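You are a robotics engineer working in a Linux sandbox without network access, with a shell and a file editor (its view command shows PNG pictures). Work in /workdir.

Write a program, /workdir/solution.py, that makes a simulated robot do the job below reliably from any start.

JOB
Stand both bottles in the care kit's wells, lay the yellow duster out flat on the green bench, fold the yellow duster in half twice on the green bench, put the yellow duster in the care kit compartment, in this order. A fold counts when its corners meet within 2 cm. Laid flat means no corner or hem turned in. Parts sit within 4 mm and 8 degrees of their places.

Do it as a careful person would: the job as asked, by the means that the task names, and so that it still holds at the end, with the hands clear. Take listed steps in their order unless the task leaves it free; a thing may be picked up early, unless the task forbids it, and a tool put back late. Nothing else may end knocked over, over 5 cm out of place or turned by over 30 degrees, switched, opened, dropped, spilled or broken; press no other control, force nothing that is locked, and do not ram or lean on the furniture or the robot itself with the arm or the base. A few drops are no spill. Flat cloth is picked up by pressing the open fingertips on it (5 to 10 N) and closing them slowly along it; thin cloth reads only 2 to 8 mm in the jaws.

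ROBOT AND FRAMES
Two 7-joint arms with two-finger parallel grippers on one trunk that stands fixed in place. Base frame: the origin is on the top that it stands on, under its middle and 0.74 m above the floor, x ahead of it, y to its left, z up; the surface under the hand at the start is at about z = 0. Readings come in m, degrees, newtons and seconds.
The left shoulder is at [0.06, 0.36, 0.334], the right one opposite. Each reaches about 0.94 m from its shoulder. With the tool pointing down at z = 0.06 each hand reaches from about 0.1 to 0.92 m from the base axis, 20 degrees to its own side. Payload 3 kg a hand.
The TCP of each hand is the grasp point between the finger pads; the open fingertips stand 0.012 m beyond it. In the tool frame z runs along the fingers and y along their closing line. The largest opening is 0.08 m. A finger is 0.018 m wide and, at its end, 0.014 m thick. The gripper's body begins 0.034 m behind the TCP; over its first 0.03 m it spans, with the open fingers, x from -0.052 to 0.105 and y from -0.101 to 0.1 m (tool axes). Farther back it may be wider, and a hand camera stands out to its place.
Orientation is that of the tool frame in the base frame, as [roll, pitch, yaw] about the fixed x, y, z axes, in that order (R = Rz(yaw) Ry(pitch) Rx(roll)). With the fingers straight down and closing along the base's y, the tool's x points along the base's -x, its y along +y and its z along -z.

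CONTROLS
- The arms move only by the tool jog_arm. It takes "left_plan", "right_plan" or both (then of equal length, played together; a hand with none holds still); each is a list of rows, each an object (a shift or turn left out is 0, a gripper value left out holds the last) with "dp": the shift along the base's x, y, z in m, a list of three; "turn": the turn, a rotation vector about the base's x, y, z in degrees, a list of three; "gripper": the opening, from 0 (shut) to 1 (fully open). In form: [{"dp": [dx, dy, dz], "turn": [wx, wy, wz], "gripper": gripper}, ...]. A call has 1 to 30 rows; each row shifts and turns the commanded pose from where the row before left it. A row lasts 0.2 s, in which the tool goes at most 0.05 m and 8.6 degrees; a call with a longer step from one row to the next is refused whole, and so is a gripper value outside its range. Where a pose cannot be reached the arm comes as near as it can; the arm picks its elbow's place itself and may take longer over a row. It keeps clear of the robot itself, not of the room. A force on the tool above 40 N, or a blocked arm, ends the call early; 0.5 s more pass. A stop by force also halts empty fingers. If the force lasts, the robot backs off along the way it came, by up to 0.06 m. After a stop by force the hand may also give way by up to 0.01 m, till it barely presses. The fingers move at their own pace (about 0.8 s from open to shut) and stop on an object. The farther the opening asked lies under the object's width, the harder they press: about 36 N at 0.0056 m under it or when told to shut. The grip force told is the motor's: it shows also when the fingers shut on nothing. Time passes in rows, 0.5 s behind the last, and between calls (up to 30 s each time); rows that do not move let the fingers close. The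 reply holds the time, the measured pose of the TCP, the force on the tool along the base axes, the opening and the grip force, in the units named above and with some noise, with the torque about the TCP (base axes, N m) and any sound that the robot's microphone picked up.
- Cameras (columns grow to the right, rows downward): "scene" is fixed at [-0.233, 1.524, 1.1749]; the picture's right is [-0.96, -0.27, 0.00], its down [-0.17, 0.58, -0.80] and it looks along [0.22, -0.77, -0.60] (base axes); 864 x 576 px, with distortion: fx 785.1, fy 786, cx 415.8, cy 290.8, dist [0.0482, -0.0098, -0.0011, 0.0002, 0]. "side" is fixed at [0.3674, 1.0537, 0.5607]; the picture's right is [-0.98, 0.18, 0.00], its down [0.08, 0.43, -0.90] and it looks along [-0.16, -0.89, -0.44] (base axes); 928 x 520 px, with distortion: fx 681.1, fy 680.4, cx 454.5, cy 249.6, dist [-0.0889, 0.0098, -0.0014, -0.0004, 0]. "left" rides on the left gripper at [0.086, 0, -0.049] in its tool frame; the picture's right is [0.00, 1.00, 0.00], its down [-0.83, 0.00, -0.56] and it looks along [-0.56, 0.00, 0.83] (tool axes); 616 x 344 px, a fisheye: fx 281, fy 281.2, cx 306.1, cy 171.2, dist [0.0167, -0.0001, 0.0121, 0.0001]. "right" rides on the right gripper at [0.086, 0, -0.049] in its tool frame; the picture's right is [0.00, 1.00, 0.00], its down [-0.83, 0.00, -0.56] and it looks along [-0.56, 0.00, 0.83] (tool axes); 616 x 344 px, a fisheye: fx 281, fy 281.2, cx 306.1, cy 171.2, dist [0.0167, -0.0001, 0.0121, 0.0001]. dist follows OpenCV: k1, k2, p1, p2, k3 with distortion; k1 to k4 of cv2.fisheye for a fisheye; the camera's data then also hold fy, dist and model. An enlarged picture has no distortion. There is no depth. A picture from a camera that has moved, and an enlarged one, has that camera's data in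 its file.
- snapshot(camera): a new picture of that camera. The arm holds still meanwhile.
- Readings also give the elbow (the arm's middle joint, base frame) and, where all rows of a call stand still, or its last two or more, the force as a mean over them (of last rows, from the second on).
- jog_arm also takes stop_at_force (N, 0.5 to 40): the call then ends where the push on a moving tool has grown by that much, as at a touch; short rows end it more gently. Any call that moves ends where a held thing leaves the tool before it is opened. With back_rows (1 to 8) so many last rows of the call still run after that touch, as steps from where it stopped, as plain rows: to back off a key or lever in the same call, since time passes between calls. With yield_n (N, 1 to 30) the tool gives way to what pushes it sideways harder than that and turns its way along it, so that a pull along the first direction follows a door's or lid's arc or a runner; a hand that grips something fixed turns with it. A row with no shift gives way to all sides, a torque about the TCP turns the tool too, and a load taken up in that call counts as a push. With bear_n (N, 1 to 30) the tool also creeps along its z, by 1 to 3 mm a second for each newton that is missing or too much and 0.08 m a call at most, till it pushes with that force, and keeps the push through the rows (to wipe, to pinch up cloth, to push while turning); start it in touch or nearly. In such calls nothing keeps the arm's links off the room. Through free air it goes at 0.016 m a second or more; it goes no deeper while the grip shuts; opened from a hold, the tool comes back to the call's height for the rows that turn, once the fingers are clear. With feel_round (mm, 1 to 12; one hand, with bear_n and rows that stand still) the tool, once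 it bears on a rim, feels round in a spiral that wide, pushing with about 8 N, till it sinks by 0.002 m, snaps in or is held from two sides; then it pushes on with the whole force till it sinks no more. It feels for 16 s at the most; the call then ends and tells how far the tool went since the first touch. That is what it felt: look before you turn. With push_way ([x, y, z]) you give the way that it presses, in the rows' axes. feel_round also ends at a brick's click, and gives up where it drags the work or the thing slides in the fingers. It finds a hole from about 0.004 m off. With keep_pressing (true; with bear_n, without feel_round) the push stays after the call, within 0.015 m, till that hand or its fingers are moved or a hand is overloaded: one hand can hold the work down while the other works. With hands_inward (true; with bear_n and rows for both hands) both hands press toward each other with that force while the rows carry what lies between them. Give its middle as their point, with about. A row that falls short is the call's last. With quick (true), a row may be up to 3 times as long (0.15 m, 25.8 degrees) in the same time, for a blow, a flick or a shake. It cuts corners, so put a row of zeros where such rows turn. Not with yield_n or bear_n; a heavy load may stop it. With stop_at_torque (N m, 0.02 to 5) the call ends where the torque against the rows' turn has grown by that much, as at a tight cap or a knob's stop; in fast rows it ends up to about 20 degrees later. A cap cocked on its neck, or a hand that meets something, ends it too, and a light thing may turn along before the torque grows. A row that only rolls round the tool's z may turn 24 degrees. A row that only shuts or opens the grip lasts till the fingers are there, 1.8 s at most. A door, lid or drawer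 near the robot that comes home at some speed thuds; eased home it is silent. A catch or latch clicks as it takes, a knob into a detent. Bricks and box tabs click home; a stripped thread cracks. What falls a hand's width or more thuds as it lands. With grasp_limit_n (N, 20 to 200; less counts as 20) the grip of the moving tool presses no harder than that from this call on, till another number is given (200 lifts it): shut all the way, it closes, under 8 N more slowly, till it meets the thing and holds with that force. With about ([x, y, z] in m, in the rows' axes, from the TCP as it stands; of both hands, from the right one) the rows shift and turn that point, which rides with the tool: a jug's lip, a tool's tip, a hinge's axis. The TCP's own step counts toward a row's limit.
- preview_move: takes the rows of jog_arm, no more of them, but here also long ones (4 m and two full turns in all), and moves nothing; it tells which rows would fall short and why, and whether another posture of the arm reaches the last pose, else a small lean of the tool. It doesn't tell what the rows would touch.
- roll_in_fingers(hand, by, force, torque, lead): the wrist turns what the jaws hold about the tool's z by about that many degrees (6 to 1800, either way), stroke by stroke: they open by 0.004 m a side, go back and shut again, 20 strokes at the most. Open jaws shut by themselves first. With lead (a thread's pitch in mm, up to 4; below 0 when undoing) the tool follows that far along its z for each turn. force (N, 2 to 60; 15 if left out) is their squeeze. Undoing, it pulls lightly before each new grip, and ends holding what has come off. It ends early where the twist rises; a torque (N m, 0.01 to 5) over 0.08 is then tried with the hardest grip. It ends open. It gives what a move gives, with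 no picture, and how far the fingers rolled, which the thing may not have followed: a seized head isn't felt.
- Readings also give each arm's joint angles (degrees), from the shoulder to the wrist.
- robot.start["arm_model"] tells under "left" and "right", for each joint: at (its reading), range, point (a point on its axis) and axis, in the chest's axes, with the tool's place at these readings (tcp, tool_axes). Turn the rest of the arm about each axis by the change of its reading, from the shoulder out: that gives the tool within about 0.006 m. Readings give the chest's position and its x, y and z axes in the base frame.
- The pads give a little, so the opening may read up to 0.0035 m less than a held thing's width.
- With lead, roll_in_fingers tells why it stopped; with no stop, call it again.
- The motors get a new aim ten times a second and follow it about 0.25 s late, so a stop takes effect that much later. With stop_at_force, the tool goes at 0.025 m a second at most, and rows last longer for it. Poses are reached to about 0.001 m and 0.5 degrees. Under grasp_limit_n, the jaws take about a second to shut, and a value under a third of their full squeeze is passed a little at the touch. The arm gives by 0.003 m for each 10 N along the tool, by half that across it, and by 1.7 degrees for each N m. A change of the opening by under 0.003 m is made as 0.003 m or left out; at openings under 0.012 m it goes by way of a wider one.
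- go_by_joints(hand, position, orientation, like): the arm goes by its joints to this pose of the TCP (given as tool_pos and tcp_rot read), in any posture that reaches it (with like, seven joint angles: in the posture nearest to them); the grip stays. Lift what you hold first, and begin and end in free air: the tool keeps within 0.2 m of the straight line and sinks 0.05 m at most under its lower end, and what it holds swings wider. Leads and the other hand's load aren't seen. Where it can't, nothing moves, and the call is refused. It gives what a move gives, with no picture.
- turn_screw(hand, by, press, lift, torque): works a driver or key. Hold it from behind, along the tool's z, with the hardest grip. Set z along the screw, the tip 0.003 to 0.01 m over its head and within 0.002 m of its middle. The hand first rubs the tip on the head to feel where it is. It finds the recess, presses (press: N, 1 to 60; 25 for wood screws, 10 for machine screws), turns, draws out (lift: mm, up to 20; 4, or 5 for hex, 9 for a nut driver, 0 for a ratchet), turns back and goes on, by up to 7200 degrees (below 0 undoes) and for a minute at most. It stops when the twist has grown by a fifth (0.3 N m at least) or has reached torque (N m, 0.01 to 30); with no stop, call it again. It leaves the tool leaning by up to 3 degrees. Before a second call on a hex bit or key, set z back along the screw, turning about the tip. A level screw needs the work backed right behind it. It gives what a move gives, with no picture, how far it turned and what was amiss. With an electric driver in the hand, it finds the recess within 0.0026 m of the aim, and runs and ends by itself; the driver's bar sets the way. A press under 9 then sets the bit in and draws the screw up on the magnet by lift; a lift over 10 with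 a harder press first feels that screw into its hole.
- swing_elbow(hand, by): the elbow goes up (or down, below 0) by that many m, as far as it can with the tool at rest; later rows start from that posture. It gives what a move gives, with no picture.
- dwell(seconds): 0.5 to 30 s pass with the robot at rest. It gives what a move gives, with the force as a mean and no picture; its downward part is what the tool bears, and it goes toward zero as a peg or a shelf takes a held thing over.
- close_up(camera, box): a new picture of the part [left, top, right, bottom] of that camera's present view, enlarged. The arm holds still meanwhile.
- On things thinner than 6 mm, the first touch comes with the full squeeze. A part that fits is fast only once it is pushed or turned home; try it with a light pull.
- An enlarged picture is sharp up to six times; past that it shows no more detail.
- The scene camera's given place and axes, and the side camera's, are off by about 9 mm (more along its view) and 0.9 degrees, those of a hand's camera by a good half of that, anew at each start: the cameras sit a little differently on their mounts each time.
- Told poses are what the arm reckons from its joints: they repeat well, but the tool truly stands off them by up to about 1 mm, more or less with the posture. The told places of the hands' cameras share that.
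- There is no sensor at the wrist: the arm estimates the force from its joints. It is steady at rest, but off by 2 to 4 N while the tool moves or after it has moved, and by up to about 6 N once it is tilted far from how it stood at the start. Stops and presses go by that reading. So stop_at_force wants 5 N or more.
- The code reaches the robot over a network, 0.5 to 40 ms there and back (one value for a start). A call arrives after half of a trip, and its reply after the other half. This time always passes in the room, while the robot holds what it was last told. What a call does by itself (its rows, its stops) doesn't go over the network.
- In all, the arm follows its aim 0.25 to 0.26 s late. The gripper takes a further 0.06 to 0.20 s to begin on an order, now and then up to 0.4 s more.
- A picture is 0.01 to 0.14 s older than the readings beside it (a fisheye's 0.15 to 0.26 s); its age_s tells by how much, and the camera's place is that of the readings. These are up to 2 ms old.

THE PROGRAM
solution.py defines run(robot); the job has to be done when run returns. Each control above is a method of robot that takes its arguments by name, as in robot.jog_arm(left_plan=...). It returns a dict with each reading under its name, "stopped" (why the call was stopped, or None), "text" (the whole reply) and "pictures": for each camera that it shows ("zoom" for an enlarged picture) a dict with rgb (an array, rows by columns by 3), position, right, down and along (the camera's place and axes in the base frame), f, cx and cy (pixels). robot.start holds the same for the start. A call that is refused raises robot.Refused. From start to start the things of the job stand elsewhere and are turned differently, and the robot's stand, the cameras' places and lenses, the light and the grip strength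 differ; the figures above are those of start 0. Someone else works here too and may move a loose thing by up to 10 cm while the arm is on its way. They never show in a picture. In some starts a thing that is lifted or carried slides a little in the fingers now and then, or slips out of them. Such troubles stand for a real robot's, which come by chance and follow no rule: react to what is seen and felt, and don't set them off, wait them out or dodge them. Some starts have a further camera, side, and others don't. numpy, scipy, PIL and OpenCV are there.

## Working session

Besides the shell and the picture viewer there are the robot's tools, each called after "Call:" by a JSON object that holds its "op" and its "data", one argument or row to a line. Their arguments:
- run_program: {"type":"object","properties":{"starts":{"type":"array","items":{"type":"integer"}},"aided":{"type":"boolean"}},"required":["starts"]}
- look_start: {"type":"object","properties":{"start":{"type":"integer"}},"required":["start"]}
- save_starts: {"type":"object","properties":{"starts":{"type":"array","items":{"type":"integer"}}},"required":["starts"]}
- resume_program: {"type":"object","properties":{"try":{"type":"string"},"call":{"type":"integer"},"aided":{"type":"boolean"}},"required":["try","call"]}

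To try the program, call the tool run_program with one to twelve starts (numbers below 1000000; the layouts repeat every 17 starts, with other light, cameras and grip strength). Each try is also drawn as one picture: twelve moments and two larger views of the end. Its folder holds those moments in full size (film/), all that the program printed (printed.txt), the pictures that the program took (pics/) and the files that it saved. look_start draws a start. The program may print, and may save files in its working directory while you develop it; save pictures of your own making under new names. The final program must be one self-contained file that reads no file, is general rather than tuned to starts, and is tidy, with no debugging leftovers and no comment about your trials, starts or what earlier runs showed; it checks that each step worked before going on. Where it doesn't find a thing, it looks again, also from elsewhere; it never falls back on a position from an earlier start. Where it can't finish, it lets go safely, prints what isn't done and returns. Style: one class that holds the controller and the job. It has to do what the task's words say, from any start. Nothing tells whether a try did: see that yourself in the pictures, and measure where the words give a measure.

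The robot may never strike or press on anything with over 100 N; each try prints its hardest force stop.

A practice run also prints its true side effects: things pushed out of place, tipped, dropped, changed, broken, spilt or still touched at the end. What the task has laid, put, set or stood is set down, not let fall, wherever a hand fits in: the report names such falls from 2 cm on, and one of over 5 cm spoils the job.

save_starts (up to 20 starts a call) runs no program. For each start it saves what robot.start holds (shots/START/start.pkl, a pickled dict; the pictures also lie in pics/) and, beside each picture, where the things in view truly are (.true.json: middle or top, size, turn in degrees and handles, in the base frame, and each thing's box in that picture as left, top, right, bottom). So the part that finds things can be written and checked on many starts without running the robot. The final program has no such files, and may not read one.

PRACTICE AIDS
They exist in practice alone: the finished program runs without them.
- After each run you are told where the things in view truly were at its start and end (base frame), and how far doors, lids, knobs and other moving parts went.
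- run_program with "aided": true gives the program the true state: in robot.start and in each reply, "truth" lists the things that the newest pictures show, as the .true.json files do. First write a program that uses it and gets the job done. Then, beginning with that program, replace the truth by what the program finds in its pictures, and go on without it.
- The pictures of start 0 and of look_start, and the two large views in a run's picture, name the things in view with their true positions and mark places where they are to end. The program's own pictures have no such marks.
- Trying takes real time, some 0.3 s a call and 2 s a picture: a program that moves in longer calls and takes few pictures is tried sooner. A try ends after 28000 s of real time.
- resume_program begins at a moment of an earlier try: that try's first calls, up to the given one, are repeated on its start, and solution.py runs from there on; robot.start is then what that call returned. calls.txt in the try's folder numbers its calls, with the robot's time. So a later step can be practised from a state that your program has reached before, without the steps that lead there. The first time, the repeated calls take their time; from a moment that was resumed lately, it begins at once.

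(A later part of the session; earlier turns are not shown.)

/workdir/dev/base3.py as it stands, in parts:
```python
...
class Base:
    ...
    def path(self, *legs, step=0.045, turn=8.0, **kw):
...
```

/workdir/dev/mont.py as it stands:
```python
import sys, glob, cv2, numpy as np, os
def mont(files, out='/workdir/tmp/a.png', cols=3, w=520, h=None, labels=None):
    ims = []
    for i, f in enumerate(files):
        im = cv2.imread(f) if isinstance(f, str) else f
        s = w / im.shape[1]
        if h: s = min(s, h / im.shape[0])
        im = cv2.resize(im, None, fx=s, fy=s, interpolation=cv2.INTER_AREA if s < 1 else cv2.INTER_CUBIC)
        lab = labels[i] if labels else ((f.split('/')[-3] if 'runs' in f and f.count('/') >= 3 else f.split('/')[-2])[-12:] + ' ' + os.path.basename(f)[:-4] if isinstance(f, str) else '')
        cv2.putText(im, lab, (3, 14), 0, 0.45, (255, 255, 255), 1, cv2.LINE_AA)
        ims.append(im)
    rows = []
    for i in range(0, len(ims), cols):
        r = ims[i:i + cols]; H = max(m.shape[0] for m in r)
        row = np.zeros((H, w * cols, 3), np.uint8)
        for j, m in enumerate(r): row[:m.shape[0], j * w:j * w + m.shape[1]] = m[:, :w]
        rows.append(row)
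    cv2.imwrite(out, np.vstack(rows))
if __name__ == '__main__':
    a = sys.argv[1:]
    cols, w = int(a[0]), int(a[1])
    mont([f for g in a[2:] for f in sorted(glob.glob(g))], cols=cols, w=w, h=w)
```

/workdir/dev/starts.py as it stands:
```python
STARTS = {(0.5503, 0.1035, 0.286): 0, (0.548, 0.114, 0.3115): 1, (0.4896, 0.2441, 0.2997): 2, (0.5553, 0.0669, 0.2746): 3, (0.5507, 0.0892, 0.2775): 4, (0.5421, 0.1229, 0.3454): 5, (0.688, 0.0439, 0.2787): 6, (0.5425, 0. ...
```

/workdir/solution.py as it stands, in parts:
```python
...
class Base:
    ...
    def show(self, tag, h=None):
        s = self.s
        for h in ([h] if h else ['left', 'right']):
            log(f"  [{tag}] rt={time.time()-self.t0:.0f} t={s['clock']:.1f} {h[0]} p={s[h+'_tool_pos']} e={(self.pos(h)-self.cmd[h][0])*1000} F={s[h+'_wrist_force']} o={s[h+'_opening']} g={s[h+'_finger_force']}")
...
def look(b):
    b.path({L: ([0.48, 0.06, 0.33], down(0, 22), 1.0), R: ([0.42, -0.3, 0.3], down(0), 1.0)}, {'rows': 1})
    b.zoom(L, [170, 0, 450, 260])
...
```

```bash
cd /workdir; cat runs/008_start13/log.txt | cut -c1-220; ls runs/008_start13 runs/008_start13/*/
```

```text
truth [[0.283, 0.206, 0.001], [0.293, -0.092, 0.016], [0.532, -0.104, 0.025], [0.501, 0.18, 0.003]] open 0.78 top 0.025 sides [0.299 0.239 0.287 0.22 ]
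  [] rt=3 t=66.3 l p=[0.4209, 0.3197, 0.2496] e=[ 0.9 -0.3 -0.4] F=[-0.1, -0.1, 0.8] o=0.08 g=0.0
  [] rt=3 t=66.3 r p=[0.3605, -0.0001, 0.0992] e=[ 0.5 -0.1 -0.8] F=[0.5, -0.5, 2.6] o=0.08 g=0.2
  [] rt=8 t=68.4 r p=[0.3603, 0.001, 0.0138] e=[0.3 1.  1.8] F=[0.3, -2.2, 3.7] o=0.04 g=0.2
  [] rt=18 t=71.1 r p=[0.36, 0.0013, 0.0138] e=[0.  1.3 1.8] F=[1.1, -2.1, 4.4] o=0.0021 g=40.5
  [] rt=22 t=71.9 r p=[0.36, 0.0004, 0.0354] e=[0.  0.4 0.4] F=[0.8, -1.8, 1.6] o=0.0021 g=39.9
RES right [0.36 0.  ] pitch=0 w=0.04 press=0.002 rate=0.008 sym=True | z=0.0138 F=3.7 st0=False stop=False o1=0.0021 F1=4.4 dt=2.7 -> o=0.0021 g=39.9
  [] rt=33 t=75.4 r p=[0.3608, 0.0006, 0.0138] e=[0.8 0.6 1.8] F=[-0.8, -0.3, 4.9] o=0.046 g=0.1
   open stop False
  [] rt=36 t=76.6 r p=[0.361, 0.0009, 0.0351] e=[0.2 0.3 0.1] F=[-0.8, -2.0, 0.3] o=0.0391 g=0.1
  [] rt=40 t=78.9 r p=[0.3604, 0.0007, 0.0136] e=[0.4 0.7 1.6] F=[0.4, -2.4, 5.6] o=0.0301 g=0.3
  [] rt=54 t=83.0 r p=[0.36, 0.0011, 0.0137] e=[0.  1.1 1.7] F=[0.4, -2.5, 5.0] o=0.0014 g=44.9
  [] rt=58 t=83.8 r p=[0.3595, 0.0001, 0.0352] e=[-0.5  0.1  0.2] F=[0.5, -1.0, 2.6] o=0.0014 g=44.9
RES right [0.36 0.  ] pitch=0 w=0.03 press=0.002 rate=0.004 sym=True | z=0.0136 F=5.6 st0=False stop=False o1=0.0014 F1=5.0 dt=4.1 -> o=0.0014 g=44.9
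  [] rt=94 t=91.7 r p=[0.3609, 0.0006, 0.0143] e=[0.9 0.6 2.3] F=[1.0, -1.2, 6.8] o=0.0354 g=0.0
   open stop False
  [] rt=101 t=92.9 r p=[0.3613, 0.0007, 0.0352] e=[0.4 0.1 0.2] F=[-0.2, -0.6, 1.0] o=0.0294 g=0.1
  [] rt=109 t=94.8 r p=[0.3604, 0.0007, 0.0142] e=[0.4 0.7 2.2] F=[1.0, -4.0, 5.5] o=0.0205 g=0.1
  [] rt=123 t=97.7 r p=[0.3612, 0.0009, 0.0142] e=[1.2 0.9 2.2] F=[1.4, -3.2, 6.2] o=0.0014 g=45.2
  [] rt=128 t=98.5 r p=[0.3596, -0.0002, 0.0357] e=[-0.4 -0.2  0.7] F=[-0.6, 0.1, -1.3] o=0.0014 g=45.0
RES right [0.36 0.  ] pitch=0 w=0.02 press=0.002 rate=0.004 sym=True | z=0.0142 F=5.5 st0=False stop=False o1=0.0014 F1=6.2 dt=2.9 -> o=0.0014 g=45.0
  [] rt=144 t=101.4 r p=[0.3609, 0.0007, 0.014] e=[0.9 0.7 2. ] F=[-0.8, -1.0, 5.8] o=0.026 g=0.1
   open stop False
  [] rt=149 t=102.6 r p=[0.3608, 0.0011, 0.035] e=[-0.1  0.4  0. ] F=[1.3, -2.0, 1.5] o=0.0189 g=0.1
  [] rt=157 t=104.5 r p=[0.3605, 0.0007, 0.0142] e=[0.5 0.7 2.2] F=[-0.7, -1.8, 6.3] o=0.0299 g=0.0
  [] rt=170 t=106.8 r p=[0.3607, -0.0137, 0.0142] e=[0.7 1.3 2.2] F=[-0.3, -0.8, 7.3] o=0.0023 g=32.6
  [] rt=174 t=107.5 r p=[0.3603, -0.0148, 0.0355] e=[0.3 0.2 0.5] F=[-1.1, -2.4, 0.3] o=0.0023 g=32.3
RES right [0.36 0.  ] pitch=0 w=0.03 press=0.002 rate=0.004 sym=False | z=0.0142 F=6.3 st0=False stop=False o1=0.0023 F1=7.3 dt=2.3 -> o=0.0023 g=32.3
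runs/008_start13:
calls.txt
film
film.png
log.txt
pics
printed.txt
solution.py

runs/008_start13/film/:
00_63s.png
01_68s.png
02_68s.png
03_75s.png
04_83s.png
05_83s.png
06_92s.png
07_92s.png
08_98s.png
09_105s.png
10_105s.png
11_108s.png

runs/008_start13/pics/:
036_left.json
036_left.png
```

View /workdir/start0/pics/000_scene.png

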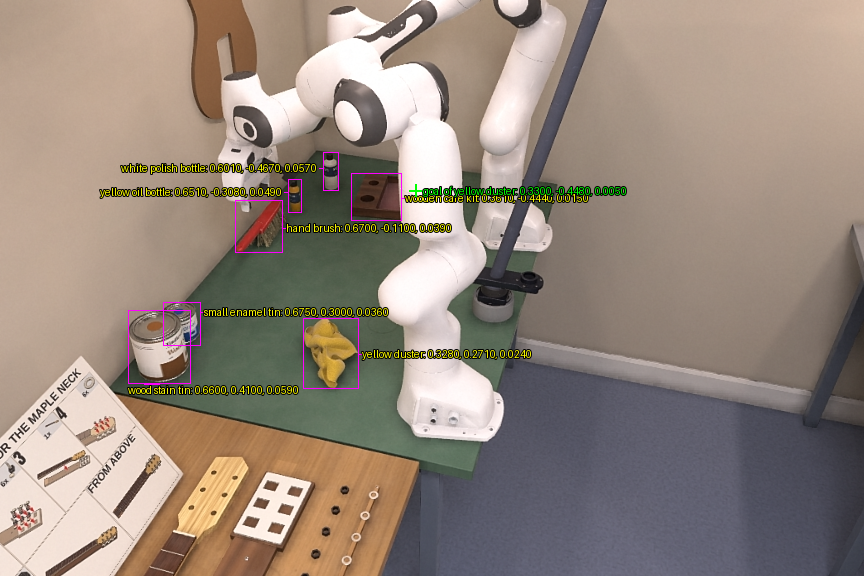

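```bash
cd /workdir; ls runs/004_start13/pics runs/007_start13/pics runs/006_start13/pics; python3 dev/mont.py 5 300 'runs/004_start13/pics/*zoom*.png' 'runs/004_start0/pics/*zoom*.png' 'runs/004_start5/pics/*zoom*.png' 'runs/00[567]_start13/pics/*zoom*.png'; cat runs/004_start13/solution.py | tail -120
```

```text
runs/004_start13/pics:
000_left.json
000_left.png
000_right.json
000_right.png
000_scene.json
000_scene.png
000_side.json
000_side.png
006_side.json
006_side.png
010_left.json
010_left.png
011_zoom.json
011_zoom.png
018_side.json
018_side.png
022_left.json
022_left.png
023_zoom.json
023_zoom.png
030_side.json
030_side.png
034_left.json
034_left.png
035_zoom.json
035_zoom.png
042_side.json
042_side.png
046_left.json
046_left.png
047_zoom.json
047_zoom.png

runs/006_start13/pics:
036_left.json
036_left.png
037_left.json
037_left.png
042_zoom.json
042_zoom.png
045_zoom.json
045_zoom.png
050_zoom.json
050_zoom.png
055_zoom.json
055_zoom.png
058_zoom.json
058_zoom.png
063_zoom.json
063_zoom.png
068_zoom.json
068_zoom.png
071_zoom.json
071_zoom.png
076_zoom.json
076_zoom.png

runs/007_start13/pics:
036_left.json
036_left.png
037_left.json
037_left.png
045_zoom.json
045_zoom.png
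047_zoom.json
047_zoom.png
054_zoom.json
054_zoom.png
063_zoom.json
063_zoom.png
066_zoom.json
066_zoom.png
076_zoom.json
076_zoom.png
085_zoom.json
085_zoom.png
087_zoom.json
087_zoom.png
095_zoom.json
095_zoom.png
    def rot(self, h): return Rot.from_euler('xyz', self.s[h + '_tcp_rot'], degrees=True)
    def jog(self, **kw):
        self.s = self.robot.jog_arm(**kw)
        extra = [l for l in self.s['text'].split('\n') if not l.startswith(('clock', 'left_', 'right_', 'chest', 'left joints', 'right joints'))]
        if extra or self.s['stopped']: log('  !!', self.s['stopped'], extra)
        for h in SH:
            if h + '_plan' in kw:
                p, r = self.cmd[h]
                for row in kw[h + '_plan']:
                    p = p + row.get('dp', 0); r = Rot.from_rotvec(row.get('turn', [0, 0, 0]), degrees=True) * r
                if self.s['stopped'] or np.linalg.norm(p - self.pos(h)) > 0.008 or 'bear_n' in kw:
                    log('  resync', h, p - self.pos(h)); p, r = self.pos(h), self.rot(h)
                self.cmd[h] = (p, r)
                self.show('', h)
        return self.s
    def show(self, tag, h=None):
        s = self.s
        for h in ([h] if h else ['left', 'right']):
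            log(f"  [{tag}] rt={time.time()-self.t0:.0f} t={s['clock']:.1f} {h[0]} p={s[h+'_tool_pos']} e={(self.pos(h)-self.cmd[h][0])*1000} F={s[h+'_wrist_force']} o={s[h+'_opening']} g={s[h+'_finger_force']} q={np.round(s[h+'_joint angles']).astype(int).tolist()}")
    def path(self, *legs, step=0.045, turn=8.0, **kw):
        hands = [h for h in ('left', 'right') if any(h in l for l in legs)]
        cur = dict(self.cmd)
        plans = {h: [] for h in hands}
        for leg in legs:
            d = {}; n = leg.get('rows', 1)
            for h in hands:
                p, r, g = (tuple(leg.get(h, ())) + (None,) * 3)[:3]
                p = cur[h][0] if p is None else np.array(p, float)
                r = cur[h][1] if r is None else r
                d[h] = (p - cur[h][0], (r * cur[h][1].inv()).as_rotvec(degrees=True), g)
                cur[h] = (p, r)
                n = max(n, int(np.ceil(np.linalg.norm(d[h][0]) / leg.get('step', step))), int(np.ceil(np.linalg.norm(d[h][1]) / turn)))
            for h in hands:
                row = {'dp': (d[h][0] / n).tolist(), 'turn': (d[h][1] / n).tolist()}
                if d[h][2] is not None: row['gripper'] = d[h][2]
                plans[h] += [dict(row) for _ in range(n)]
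        for i in range(0, len(plans[hands[0]]), 30):
            self.jog(**{h + '_plan': plans[h][i:i + 30] for h in hands}, **kw)
            if self.s['stopped']: break
        return self.s
    def pinch(self, hands, mode='bear', force=7, wait=3, rows=5, z=0.012):
        if mode == 'bear':
            plans = {}
            for h in hands:
                o = self.s[h + '_opening'] / 0.08
                plans[h + '_plan'] = [{}] * wait + [{'gripper': float(max(0, min(1, o * (1 - (i + 1) / rows))))} for i in range(rows)]
            self.jog(**plans, bear_n=force)
        else:
            self.path({**{h: ([*self.cmd[h][0][:2], z],) for h in hands}, 'rows': 2})
            plans = {}
            for h in hands:
                o = self.s[h + '_opening'] / 0.08
                plans[h + '_plan'] = [{'dp': [0, 0, 0.0003], 'gripper': float(max(0, min(1, o * (1 - (i + 1) / rows))))} for i in range(rows)] + [{}]
            self.jog(**plans)
        if self.s['stopped']:
            self.path({h: (self.cmd[h][0] + [0, 0, 0.001], None, 0.0) for h in hands}, {'rows': 3})
    def snap(self, cam):
        r = self.robot.snapshot(camera=cam)
        self.tr(r)
        return r['pictures'][cam]
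    def zoom(self, cam, box):
        r = self.robot.close_up(camera=cam, box=box)
        self.tr(r)
        return r['pictures']['zoom']
    def tr(self, r):
        for t in r.get('truth') or []:
            if t.get('name') == 'yellow duster':
                self.cloth = t; self.C = np.array(t['own_corners'])
                log('truth', t['own_corners'], 'open', t['lies_open'], 'top', t['top_z'], 'sides', np.linalg.norm(self.C - np.roll(self.C, -1, 0), axis=1)); break

L, R = 'left', 'right'
def look(b):
    b.path({L: ([0.48, 0.08, 0.33], down(0, 22), 1.0), R: ([0.42, -0.3, 0.3], down(0), 1.0)})
    b.snap(L)
    b.zoom(L, [150, 0, 460, 290])

def two(b, gl, gr, d, mode, yl=0, yr=0, op=0.5):
    up = {L: ([*gl, 0.12], fit(L, [*gl, 0.12], yl), op), R: ([*gr, 0.12], fit(R, [*gr, 0.12], yr), op)}
    b.path(up, {L: ([*gl, 0.017], fit(L, [*gl, 0.03], yl)), R: ([*gr, 0.017], fit(R, [*gr, 0.03], yr)), 'step': 0.03})
    b.pinch([L, R], mode)
    yc = 0.05
    def both(x, z, pitch=0):
        pl, pr = [x, yc + d / 2, z], [x, yc - d / 2, z]
        return {L: (pl, fit(L, pl, 0, pitch)), R: (pr, fit(R, pr, 0, pitch))}
    H = 0.34 if d < 0.33 else 0.25
    b.path({L: ([*gl, 0.12], up[L][1]), R: ([*gr, 0.12], up[R][1])}, both(0.33, H + 0.03), both(0.22, H, 10))
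    b.snap('side')
    b.path(dict(both(0.27, H - 0.08, 10), step=0.03), dict(both(0.45, 0.08, 10), step=0.03), dict(both(0.52, 0.02, 10), step=0.03),
           {L: (None, None, 0.4), R: (None, None, 0.4)}, both(0.53, 0.12, 10))

def run(robot):
    b = Base(robot)
    mode = ['bear', 'pos'][b.id % 2]
    log('mode', mode)
    C = b.C
    u = C[1, :2] - C[3, :2]; u /= np.linalg.norm(u)
    g = C[3, :2] + 0.015 * u
    b.path({L: ([0.48, 0.25, 0.28],), R: ([0.45, -0.3, 0.3],)}, {L: ([*g, 0.15], fit(L, [*g, 0.15]), 0.6)}, {L: ([*g, 0.018], fit(L, [*g, 0.05])), 'step': 0.03})
    b.pinch([L], mode)
    b.path({L: ([*g, 0.15], fit(L, [*g, 0.15]))}, {L: ([0.42, 0.1, 0.45], down(0))}, {L: ([0.42, -0.17, 0.45],), R: ([0.4, -0.48, 0.3],)})
    b.snap('side')
    b.path({L: ([0.42, -0.12, 0.36],), 'step': 0.03}, {L: ([0.42, 0.15, 0.1],), 'step': 0.035}, {L: ([0.42, 0.26, 0.022],), 'step': 0.03}, {L: (None, None, 0.5)}, {L: ([0.42, 0.26, 0.12],)})
    look(b)
    C = b.C
    u = C[1, :2] - C[3, :2]; u /= np.linalg.norm(u)
    two(b, C[3, :2] + 0.015 * u, C[1, :2] - 0.015 * u, 0.37, mode)
    look(b)
    C = b.C
    k = 0 if C[0, 2] > C[2, 2] else 2
    m = C[:, :2].mean(0)
    ins = lambda p: p[:2] + 0.018 * (m - p[:2]) / np.linalg.norm(m - p[:2])
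    two(b, ins(C[3]), ins(C[k]), 0.265, mode)
    look(b)
    C = b.C
    m = C[:, :2].mean(0)
    a, c = sorted([1, 2 - k], key=lambda i: -C[i, 1])
    if C[a, 1] - C[c, 1] > 0.22:
        two(b, ins(C[a]), ins(C[c]), 0.265, mode)
        look(b)
    print(b.id, mode, b.cloth['lies_open'], round(time.time() - b.t0))
```

View /workdir/tmp/a.png

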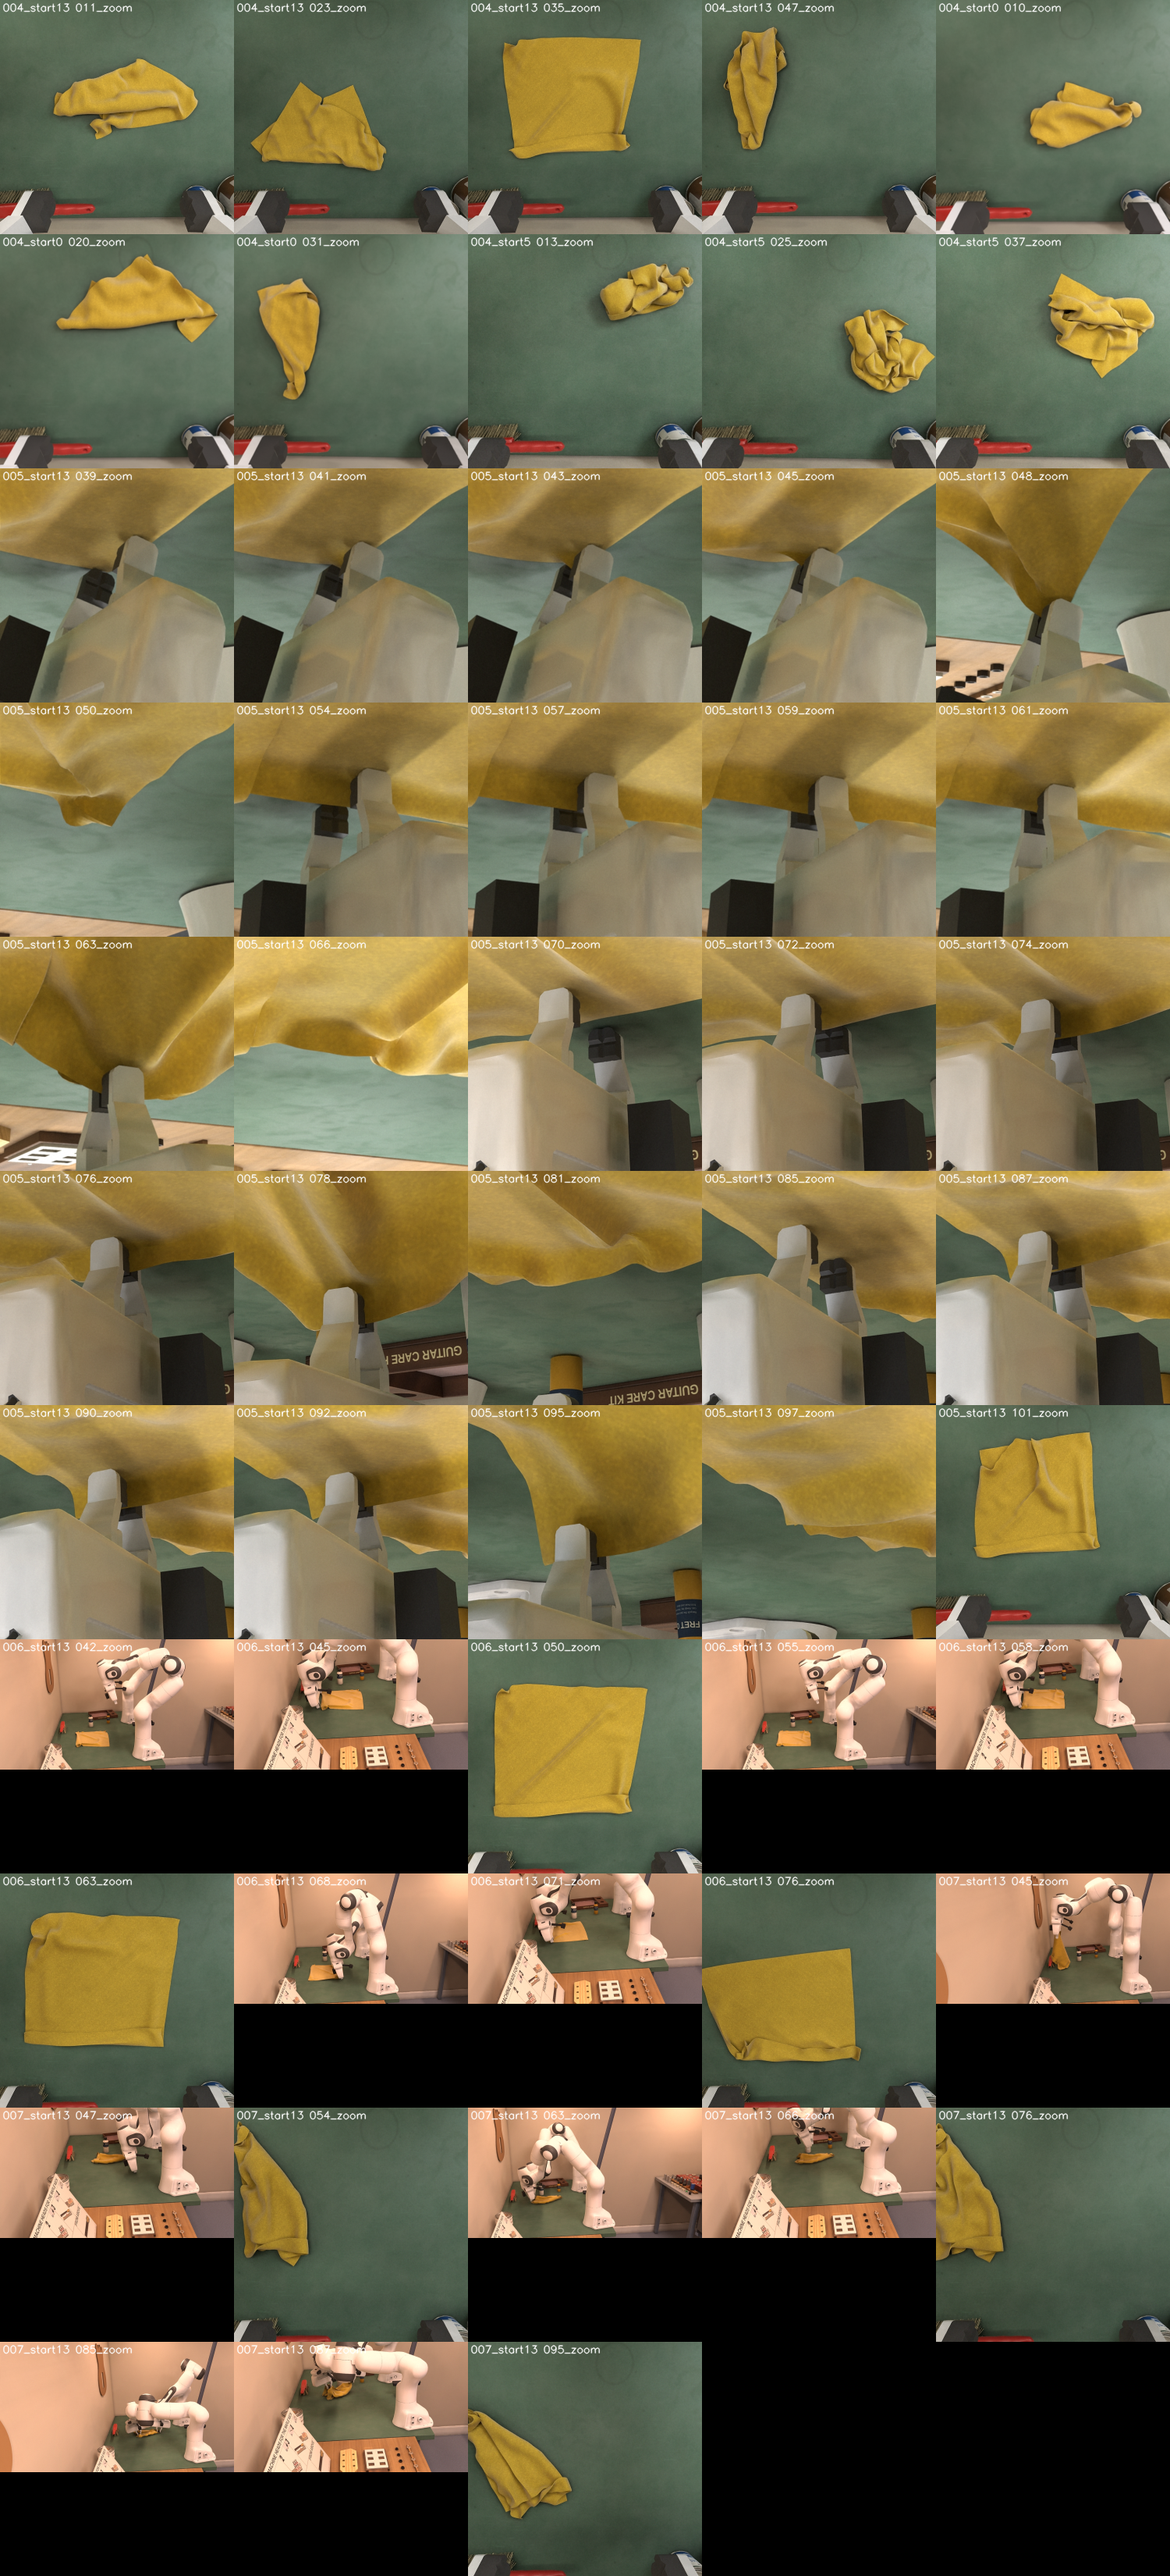

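```bash
cd /workdir; python3 - <<'E'
import json,glob,pickle,numpy as np,cv2
s=pickle.load(open('shots/0/start.pkl','rb'))
am=s['arm_model']; print(am['left'])
import sys; sys.path.insert(0,'dev')
from mont import mont
ims=[];labs=[]
for i in range(20):
    s=pickle.load(open(f'shots/{i}/start.pkl','rb'))
    for c in ('side','scene'):
        if c in s['pictures']:
            p=s['pictures'][c]
            for h in ('left','right'):
                t=np.array(s[h+'_tool_pos'])+[0,0,0.12]-np.array(p['position'])
                d=t@np.array(p['along'])
                u=p['cx']+p['f']*(t@np.array(p['right']))/d; v=p['cy']+p['f']*(t@np.array(p['down']))/d
                r=int(p['f']*0.22/d); H,W=p['rgb'].shape[:2]
                if d>0 and r<u<W-r and r<v<H-r: ims.append((r,p['rgb'][int(v)-r:int(v)+r,int(u)-r:int(u)+r,::-1].copy(),f'{i}{c}{h}'))
ims.sort(key=lambda a:-a[0])
mont([a[1] for a in ims[:8]],cols=4,w=330,labels=[a[2] for a in ims[:8]])
E
```

```text
{'at': [21.49, 3.76, 6.22, 120.98, -0.49, 55.3, 28.04], 'range': [[-164.0, 164.0], [-99.0, 99.0], [-164.0, 164.0], [6.0, 174.0], [-164.0, 164.0], [-33.0, 179.0], [-209.0, 119.0]], 'point': [[0.06, 0.36, 0.0], [0.06, 0.36, 0.0], [0.0793, 0.3524, 0.3154], [0.1521, 0.3141, 0.31], [0.4727, 0.1446, 0.1592], [0.4727, 0.1446, 0.1592], [0.5505, 0.1034, 0.0521]], 'axis': [[0.0, 0.0, -1.0], [0.3664, 0.9305, 0.0], [-0.061, 0.024, -0.9979], [0.4647, 0.8854, -0.0071], [-0.726, 0.3856, 0.5694], [0.469, 0.8832, -0.0001], [0.0001, 0.0, 1.0]], 'slides': [False, False, False, False, False, False, False], 'tcp': [0.5504, 0.1034, -0.0479], 'tool_axes': [[-1.0, -0.0011, 0.0001], [-0.0011, 1.0, 0.0], [-0.0001, 0.0, -1.0]]}
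```

View /workdir/tmp/a.png

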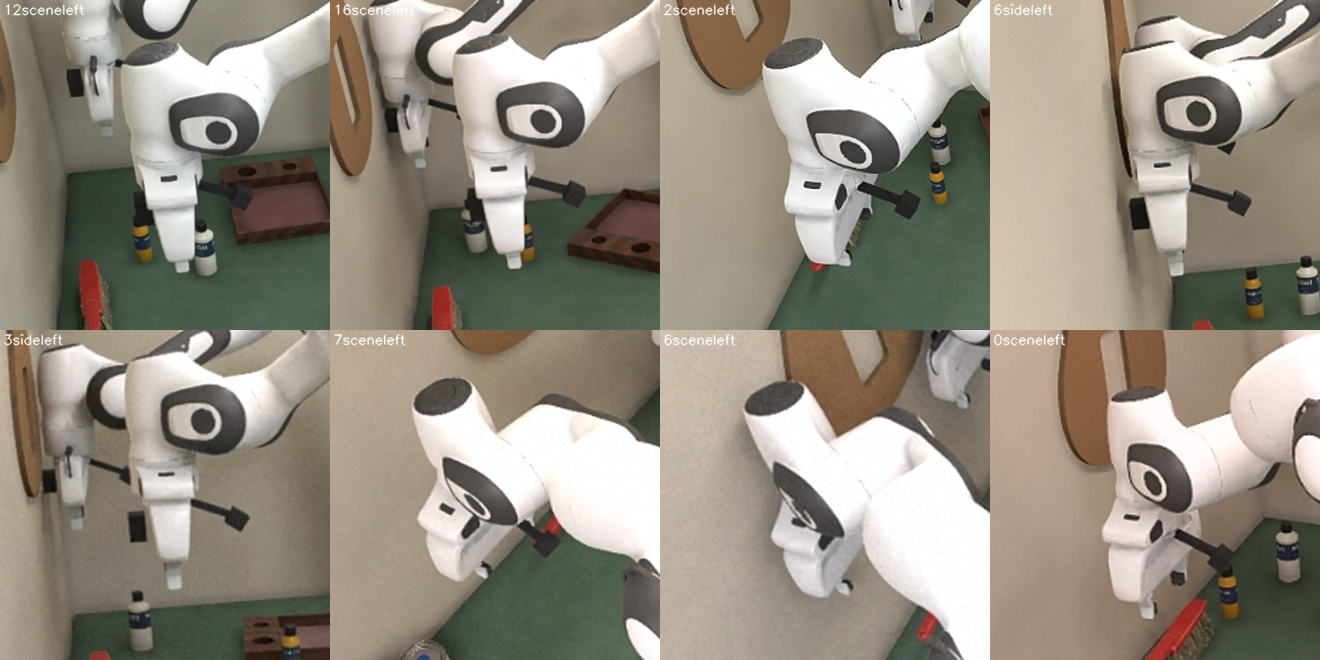

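```bash
mkdir -p /workdir/src; cd /workdir; cat > src/00_head.py <<'E'
"""Stows two bottles in a care kit, then spreads, folds and stows a duster.

A hand pose is the array [x, y, z, yaw, lean_x, lean_y, opening]: the TCP in m, the turn about
the vertical (0: jaws close along y, camera toward the robot), the degrees by which the wrist
leans toward +x and +y, and the opening of the jaws in m.
"""
import itertools

import cv2
import numpy as np
from scipy.optimize import least_squares
from scipy.spatial.transform import Rotation

LEFT, RIGHT = 'left', 'right'
HANDS = (LEFT, RIGHT)
SIDE = {LEFT: 1.0, RIGHT: -1.0}
FULL_OPENING = 0.08
FINGERS_DOWN = Rotation.from_euler('y', 180, degrees=True)
CAMERA_MOUNT = np.array([0.086, 0.0, -0.049])

# Balls (tool x, y, z, radius) that enclose the gripper, its camera and the wrist.
HAND_BALLS = np.array([
    [0, 0, -0.012, 0.022], [0, -0.07, -0.066, 0.036], [0, -0.025, -0.066, 0.036],
    [0, 0.025, -0.066, 0.036], [0, 0.07, -0.066, 0.036], [0.088, 0, -0.052, 0.022],
    [0.05, 0, -0.08, 0.025], [-0.035, 0, -0.07, 0.028], [0, -0.04, -0.13, 0.052],
    [0, 0.04, -0.13, 0.052], [0, 0, -0.19, 0.058], [0, 0, -0.255, 0.05]])
UPPER_ARM, FOREARM, WRIST_OFFSET, HAND_LENGTH = 0.327, 0.393, 0.088, 0.2104
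SPAN_RANGE = (0.262, 0.672)
E
cat > src/10_math.py <<'E'


class Trouble(Exception):
    """A step could not be done."""


def unit(vector):
    return np.asarray(vector, float) / max(np.linalg.norm(vector), 1e-9)


def heading(degrees):
    return np.array([np.cos(np.radians(degrees)), np.sin(np.radians(degrees))])


def bearing(vector):
    return float(np.degrees(np.arctan2(vector[1], vector[0])))


def across(vector):
    return np.array([-vector[1], vector[0]])


def wrapped(degrees, period=360.0):
    return (degrees + period / 2) % period - period / 2


def pose_of(xy, z, yaw=0.0, lean=(0.0, 0.0), opening=FULL_OPENING):
    return np.array([xy[0], xy[1], z, yaw, lean[0], lean[1], opening], float)


def changed(pose, xy=None, z=None, yaw=None, lean=None, opening=None):
    pose = pose.copy()
    for place, value in ((slice(0, 2), xy), (2, z), (3, yaw), (slice(4, 6), lean), (6, opening)):
        if value is not None:
            pose[place] = value
    return pose


def rotation_of(pose):
    lean = Rotation.from_rotvec([-pose[5], pose[4], 0.0], degrees=True)
    return lean * Rotation.from_rotvec([0.0, 0.0, pose[3]], degrees=True) * FINGERS_DOWN


def rays_of(view, pixels):
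    """Directions, in the camera's axes, in which these pixels look."""
    pixels = np.asarray(pixels, float).reshape(-1, 2)
    flat = (pixels - [view['cx'], view['cy']]) / [view['f'], view.get('fy', view['f'])]
    if view.get('model') == 'fisheye':
        flat = cv2.fisheye.undistortPoints(flat[None], np.eye(3), np.array(view['dist'], float))[0]
    rays = np.column_stack([flat, np.ones(len(flat))])
    return rays / np.linalg.norm(rays, axis=1, keepdims=True)


def pixels_of(view, points):
    """Where points of the base frame show in a picture."""
    local = (np.asarray(points, float) - view['place']) @ view['axes']
    flat = local[..., :2] / np.maximum(local[..., 2:], 1e-3)
    if view.get('model') == 'fisheye':
        radius = np.maximum(np.linalg.norm(flat, axis=-1, keepdims=True), 1e-9)
        angle = np.arctan(radius)
        flat = flat / radius * angle * np.polyval([*view['dist'][3::-1], 1.0], angle ** 2)
    return flat * [view['f'], view.get('fy', view['f'])] + [view['cx'], view['cy']]


def on_level(view, pixels, z):
    """The points (x, y) at height z that these pixels show."""
    rays = rays_of(view, pixels) @ view['axes'].T
    reach = (z - view['place'][2]) / np.minimum(rays[:, 2:], -1e-3)
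    return view['place'][:2] + rays[:, :2] * reach
E
cat > src/20_motion.py <<'E'


class Job:
    """The controller of both arms and the job that it does."""

    def __init__(self, robot):
        self.robot = robot
        self.state = robot.start
        self.aim = {hand: pose_of((0, 0), 0) for hand in HANDS}
        for hand in HANDS:
            self.aim[hand] = self.measured(hand)
        self.camera_error = {hand: np.zeros(6) for hand in HANDS}

    # ------------------------------------------------------------------ moving

    def measured(self, hand):
        """The pose as the arm reads it, with the opening last asked for."""
        rotation = Rotation.from_euler('xyz', self.state[hand + '_tcp_rot'], degrees=True)
        up = -rotation.apply([0, 0, 1])
        lean = unit(up[:2]) * np.degrees(np.arccos(np.clip(up[2], -1, 1)))
        upright = rotation_of(pose_of((0, 0), 0, 0, lean)).inv() * rotation
        last = self.aim[hand]
        yaw = last[3] + wrapped(-upright.as_rotvec(degrees=True)[2] - last[3])
        position = self.state[hand + '_tool_pos']
        return pose_of(position, position[2], yaw, lean, last[6])

    def move(self, *legs, step=0.045, **options):
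        """Goes through legs, each {hand: pose} with an optional 'step' (m a row) or 'rows'.

        Returns whether the hands got to the last pose without a stop.
        """
        hands = [hand for hand in HANDS if any(hand in leg for leg in legs)]
        track = [{hand: self.aim[hand] for hand in hands}]
        for leg in legs:
            begin = track[-1]
            shift = {hand: leg.get(hand, begin[hand]) - begin[hand] for hand in hands}
            rows = max(leg.get('rows', 1), *(
                int(np.ceil(max(np.linalg.norm(d[:3]) / leg.get('step', step), np.linalg.norm(d[3:6]) / 8.0) - 1e-6))
                for d in shift.values()))
            for row in range(1, rows + 1):
                track.append({hand: changed(begin[hand] + shift[hand] * row / rows,
                                            opening=begin[hand][6] + shift[hand][6]) for hand in hands})
        for first in range(0, len(track) - 1, 30):
            if not self.play(track[first:first + 31], options):
                return False
        return True

    def play(self, track, options):
        """One call of jog_arm along a track of poses."""
        plans = {}
        for hand in track[0]:
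            plans[hand + '_plan'] = rows = []
            for before, after in zip(track, track[1:]):
                turn = rotation_of(after[hand]) * rotation_of(before[hand]).inv()
                rows.append({'dp': (after[hand] - before[hand])[:3].tolist(),
                             'turn': turn.as_rotvec(degrees=True).tolist(),
                             'gripper': float(np.clip(after[hand][6] / FULL_OPENING, 0, 1))})
        self.state = self.robot.jog_arm(**plans, **options)
        arrived = not self.state['stopped']
        for hand, goal in track[-1].items():
            self.aim[hand] = goal
            off = self.measured(hand) - goal
            if 'bear_n' not in options:
                arrived = arrived and np.linalg.norm(off[:3]) < 0.012 and np.linalg.norm(off[3:6]) < 5
        for hand, goal in track[-1].items():
            if not arrived or 'bear_n' in options:
                self.aim[hand] = self.measured(hand)
        return arrived

    # ------------------------------------------------------------------ seeing

    def picture(self, hand, box=None):
        """A view from a hand's camera, enlarged if a box is given."""
        if box is None:
            view = dict(self.robot.snapshot(camera=hand)['pictures'][hand])
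        else:
            view = dict(self.robot.close_up(camera=hand, box=[int(v) for v in box])['pictures']['zoom'])
        view['hand'] = hand
        return self.placed(view, self.camera_error[hand])

    @staticmethod
    def placed(view, error):
        """The view with its camera's place and axes corrected by the mounting error."""
        axes = np.array([view['right'], view['down'], view['along']], float).T
        return dict(view, place=np.array(view['position']) + axes @ error[:3],
                    axes=axes @ Rotation.from_rotvec(error[3:]).as_matrix())
E
cat > dev/debug.py <<'E'


# ======================= development only =======================
import time, pickle
np.set_printoptions(precision=3, suppress=True, linewidth=220)
LOG = open('log.txt', 'w')
def log(*a):
    print(*a, file=LOG, flush=True)

class Spy:
    def __init__(self, robot):
        self.r = robot; self.start = robot.start; self.Refused = robot.Refused
        self.t0 = time.time(); self.n = 0; self.truth = {}; self.note(robot.start)
        self.id = STARTS.get(tuple(robot.start['left_tool_pos']), -1)
    def note(self, s):
        for t in s.get('truth') or []:
            self.truth[t['name']] = t
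            if t['name'] == 'yellow duster':
                C = np.array(t['own_corners'])
                log('   truth', t['own_corners'], 'open', t['lies_open'], 'top', t['top_z'], 'sides', np.linalg.norm(C - np.roll(C, -1, 0), axis=1))
    def __getattr__(self, name):
        f = getattr(self.r, name)
        def call(**kw):
            s = f(**kw); self.n += 1
            head = f"  #{self.n} {name} rt={time.time()-self.t0:.0f} t={s.get('clock')}"
            if name == 'jog_arm':
                extra = [l for l in s['text'].split('\n') if not l.startswith(('clock', 'left_', 'right_', 'chest', 'left joints', 'right joints', 'stop'))]
                for h in HANDS:
                    if h + '_plan' in kw:
                        head += f" | {h[0]}{len(kw[h+'_plan'])} {s[h+'_tool_pos']} F={s[h+'_wrist_force']} o={s[h+'_opening']} g={s[h+'_finger_force']}"
                if s['stopped'] or extra: head += f"\n  !! {s['stopped']} {extra} q={s['left_joint angles']} {s['right_joint angles']}"
            log(head); self.note(s)
            return s
        return call
E
cat > dev/build.sh <<'E'
#!/bin/bash
# build.sh [experiment.py]
cd /workdir
if [ -z "$1" ]; then cat src/*.py > solution.py; else cat $(ls src/*.py | grep -v 99_) dev/starts.py dev/debug.py $1 > solution.py; fi
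python3 -c "import ast;ast.parse(open('solution.py').read())" && wc -l solution.py
E
chmod +x dev/build.sh
cat > dev/e_survey.py <<'E'

def run(robot):
    j = Job(Spy(robot))
    views = []
    for (x, y, z, yaw, lean) in [(0.42, 0.33, 0.40, 0, (15, 0)), (0.45, 0.22, 0.32, -65, (12, -22)), (0.38, 0.36, 0.28, 35, (0, 0)), (0.44, 0.2, 0.36, 0, (18, 12))]:
        j.move({h: pose_of((x, SIDE[h] * y), z, SIDE[h] * yaw, (lean[0], SIDE[h] * lean[1])) for h in HANDS}, {'rows': 1})
        for h in HANDS:
            log(h, j.measured(h) - j.aim[h], j.state[h + '_joint angles'], j.state[h+'_elbow'])
            views.append(j.picture(h))
            views.append(j.picture(h, [126, 0, 486, 270]))
    pickle.dump((views, j.robot.truth), open('views.pkl', 'wb'))
E
dev/build.sh dev/e_survey.py; python3 - <<'E'
import pickle,sys
sys.path.insert(0,'/workdir')
s=pickle.load(open('/workdir/shots/0/start.pkl','rb'))
print({k:(v if k!='rgb' else v.shape) for k,v in s['pictures']['left'].items()})
import os; os.chdir('/workdir/tmp')
from solution import *
class R: start=s
j=Job(R); print(j.aim)
for p in [pose_of((0,0),0,40,(10,-20)),pose_of((0,0),0,-170,(-10,5))]:
    j.state=dict(s); j.state['left_tcp_rot']=rotation_of(p).as_euler('xyz',degrees=True); j.aim['left']=p; print(j.measured('left'))
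E
```

```text
229 solution.py
{'position': array([0.4653, 0.1035, 0.3343]), 'right': array([-1.4e-03,  1.0e+00, -4.0e-04]), 'down': array([0.8273, 0.0015, 0.5617]), 'along': array([ 5.617e-01,  4.000e-04, -8.273e-01]), 'f': 281.0, 'cx': 306.1, 'cy': 171.2, 'fy': 281.2, 'dist': array([ 0.0167, -0.0001,  0.0121,  0.0001]), 'model': 'fisheye', 'age_s': 0.172, 'rgb': (344, 616, 3)}
{'left': array([ 0.55 ,  0.103,  0.286,  0.1  , -0.   ,  0.   ,  0.08 ]), 'right': array([ 0.496, -0.361,  0.29 ,  0.1  ,  0.   , -0.   ,  0.08 ])}
[  0.55    0.103   0.286  40.     10.    -20.      0.08 ]
[   0.55     0.103    0.286 -170.     -10.       5.       0.08 ]
```

```bash
cd /workdir/tmp; python3 - <<'E'
import pickle,sys
sys.path.insert(0,'/workdir')
from solution import *
for i in range(20):
    s=pickle.load(open(f'/workdir/shots/{i}/start.pkl','rb'))
    o=[]
    for h in HANDS:
        p=s['pictures'][h]; r=Rotation.from_euler('xyz',s[h+'_tcp_rot'],degrees=True).inv()
        o.append(f"{r.apply(p['position']-np.array(s[h+'_tool_pos']))} {r.apply(p['along'])} {p['rgb'].shape[:2]} {p['f']} {p.get('model')}")
    print(i,*o, s['left_tcp_rot'])
E
```

```text
0 [ 0.085  0.    -0.048] [-0.562 -0.001  0.827] (344, 616) 281.0 fisheye [ 0.086  0.    -0.048] [-0.562 -0.001  0.827] (344, 616) 281.0 fisheye [-180.0, 0.0, -179.9]
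1 [ 0.086  0.001 -0.048] [-0.563  0.     0.827] (344, 616) 281.0 fisheye [ 0.086  0.    -0.048] [-0.562 -0.001  0.827] (344, 616) 281.0 fisheye [180.0, 0.0, -180.0]
2 [ 0.086  0.001 -0.048] [-0.561  0.001  0.828] (344, 616) 281.0 fisheye [ 0.086 -0.    -0.048] [-0.561  0.     0.828] (344, 616) 281.0 fisheye [-180.0, 0.0, 179.9]
3 [ 0.087  0.    -0.048] [-0.56   0.001  0.829] (344, 616) 281.0 fisheye [ 0.086 -0.    -0.048] [-0.561 -0.001  0.828] (344, 616) 281.0 fisheye [-180.0, 0.0, 179.9]
4 [ 0.087 -0.001 -0.048] [-0.561 -0.     0.828] (344, 616) 281.0 fisheye [ 0.086 -0.    -0.048] [-0.562 -0.     0.828] (344, 616) 281.0 fisheye [180.0, 0.0, -179.9]
5 [ 0.086  0.001 -0.048] [-0.562 -0.     0.827] (344, 616) 281.0 fisheye [ 0.086  0.    -0.048] [-0.563 -0.     0.826] (344, 616) 281.0 fisheye [-180.0, 0.0, -179.9]
6 [ 0.085 -0.    -0.048] [-0.563 -0.     0.826] (344, 616) 281.0 fisheye [ 0.086  0.    -0.048] [-0.562 -0.     0.827] (344, 616) 281.0 fisheye [-180.0, 0.0, -180.0]
7 [ 0.087  0.001 -0.048] [-0.562  0.     0.827] (344, 616) 281.0 fisheye [ 0.086  0.    -0.048] [-0.562  0.     0.827] (344, 616) 281.0 fisheye [180.0, 0.0, -180.0]
8 [ 0.087 -0.    -0.048] [-0.563 -0.     0.826] (344, 616) 281.0 fisheye [ 0.086 -0.    -0.048] [-0.563 -0.     0.827] (344, 616) 281.0 fisheye [-180.0, 0.0, 180.0]
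9 [ 0.085 -0.    -0.048] [-0.563 -0.     0.826] (344, 616) 281.0 fisheye [ 0.086  0.    -0.048] [-0.564  0.001  0.826] (344, 616) 281.0 fisheye [180.0, 0.1, 180.0]
10 [ 0.085  0.001 -0.048] [-0.562 -0.     0.827] (344, 616) 281.0 fisheye [ 0.086  0.001 -0.048] [-0.561  0.     0.828] (344, 616) 281.0 fisheye [180.0, 0.0, -180.0]
11 [ 0.088  0.001 -0.047] [-0.563  0.001  0.827] (344, 616) 281.0 fisheye [ 0.086  0.    -0.048] [-0.563  0.002  0.827] (344, 616) 281.0 fisheye [180.0, 0.0, -180.0]
12 [ 0.087 -0.    -0.048] [-0.562  0.001  0.827] (344, 616) 281.0 fisheye [ 0.086 -0.    -0.048] [-0.562  0.001  0.827] (344, 616) 281.0 fisheye [-180.0, 0.0, -180.0]
13 [ 0.086 -0.001 -0.048] [-0.562 -0.001  0.827] (344, 616) 281.0 fisheye [ 0.086 -0.    -0.048] [-0.563 -0.001  0.826] (344, 616) 281.0 fisheye [180.0, 0.0, -179.9]
14 [ 0.085 -0.    -0.048] [-0.564  0.     0.826] (344, 616) 281.0 fisheye [ 0.086  0.    -0.048] [-0.563  0.001  0.826] (344, 616) 281.0 fisheye [-180.0, -0.1, -179.9]
15 [ 0.087  0.    -0.048] [-0.562  0.     0.827] (344, 616) 281.0 fisheye [ 0.086 -0.    -0.048] [-0.563 -0.001  0.826] (344, 616) 281.0 fisheye [180.0, 0.0, -179.8]
16 [ 0.086 -0.001 -0.048] [-0.563  0.001  0.826] (344, 616) 281.0 fisheye [ 0.086 -0.001 -0.048] [-0.563  0.001  0.826] (344, 616) 281.0 fisheye [180.0, 0.0, 179.8]
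17 [ 0.086 -0.001 -0.048] [-0.563  0.001  0.826] (344, 616) 281.0 fisheye [ 0.086 -0.    -0.048] [-0.563 -0.     0.826] (344, 616) 281.0 fisheye [-180.0, 0.2, 180.0]
18 [ 0.087 -0.001 -0.048] [-0.563 -0.     0.827] (344, 616) 281.0 fisheye [ 0.086 -0.001 -0.048] [-0.563  0.     0.827] (344, 616) 281.0 fisheye [180.0, 0.0, -180.0]
19 [ 0.085  0.001 -0.048] [-0.562  0.001  0.827] (344, 616) 281.0 fisheye [ 0.086  0.001 -0.048] [-0.563  0.001  0.827] (344, 616) 281.0 fisheye [-180.0, 0.0, -180.0]
```

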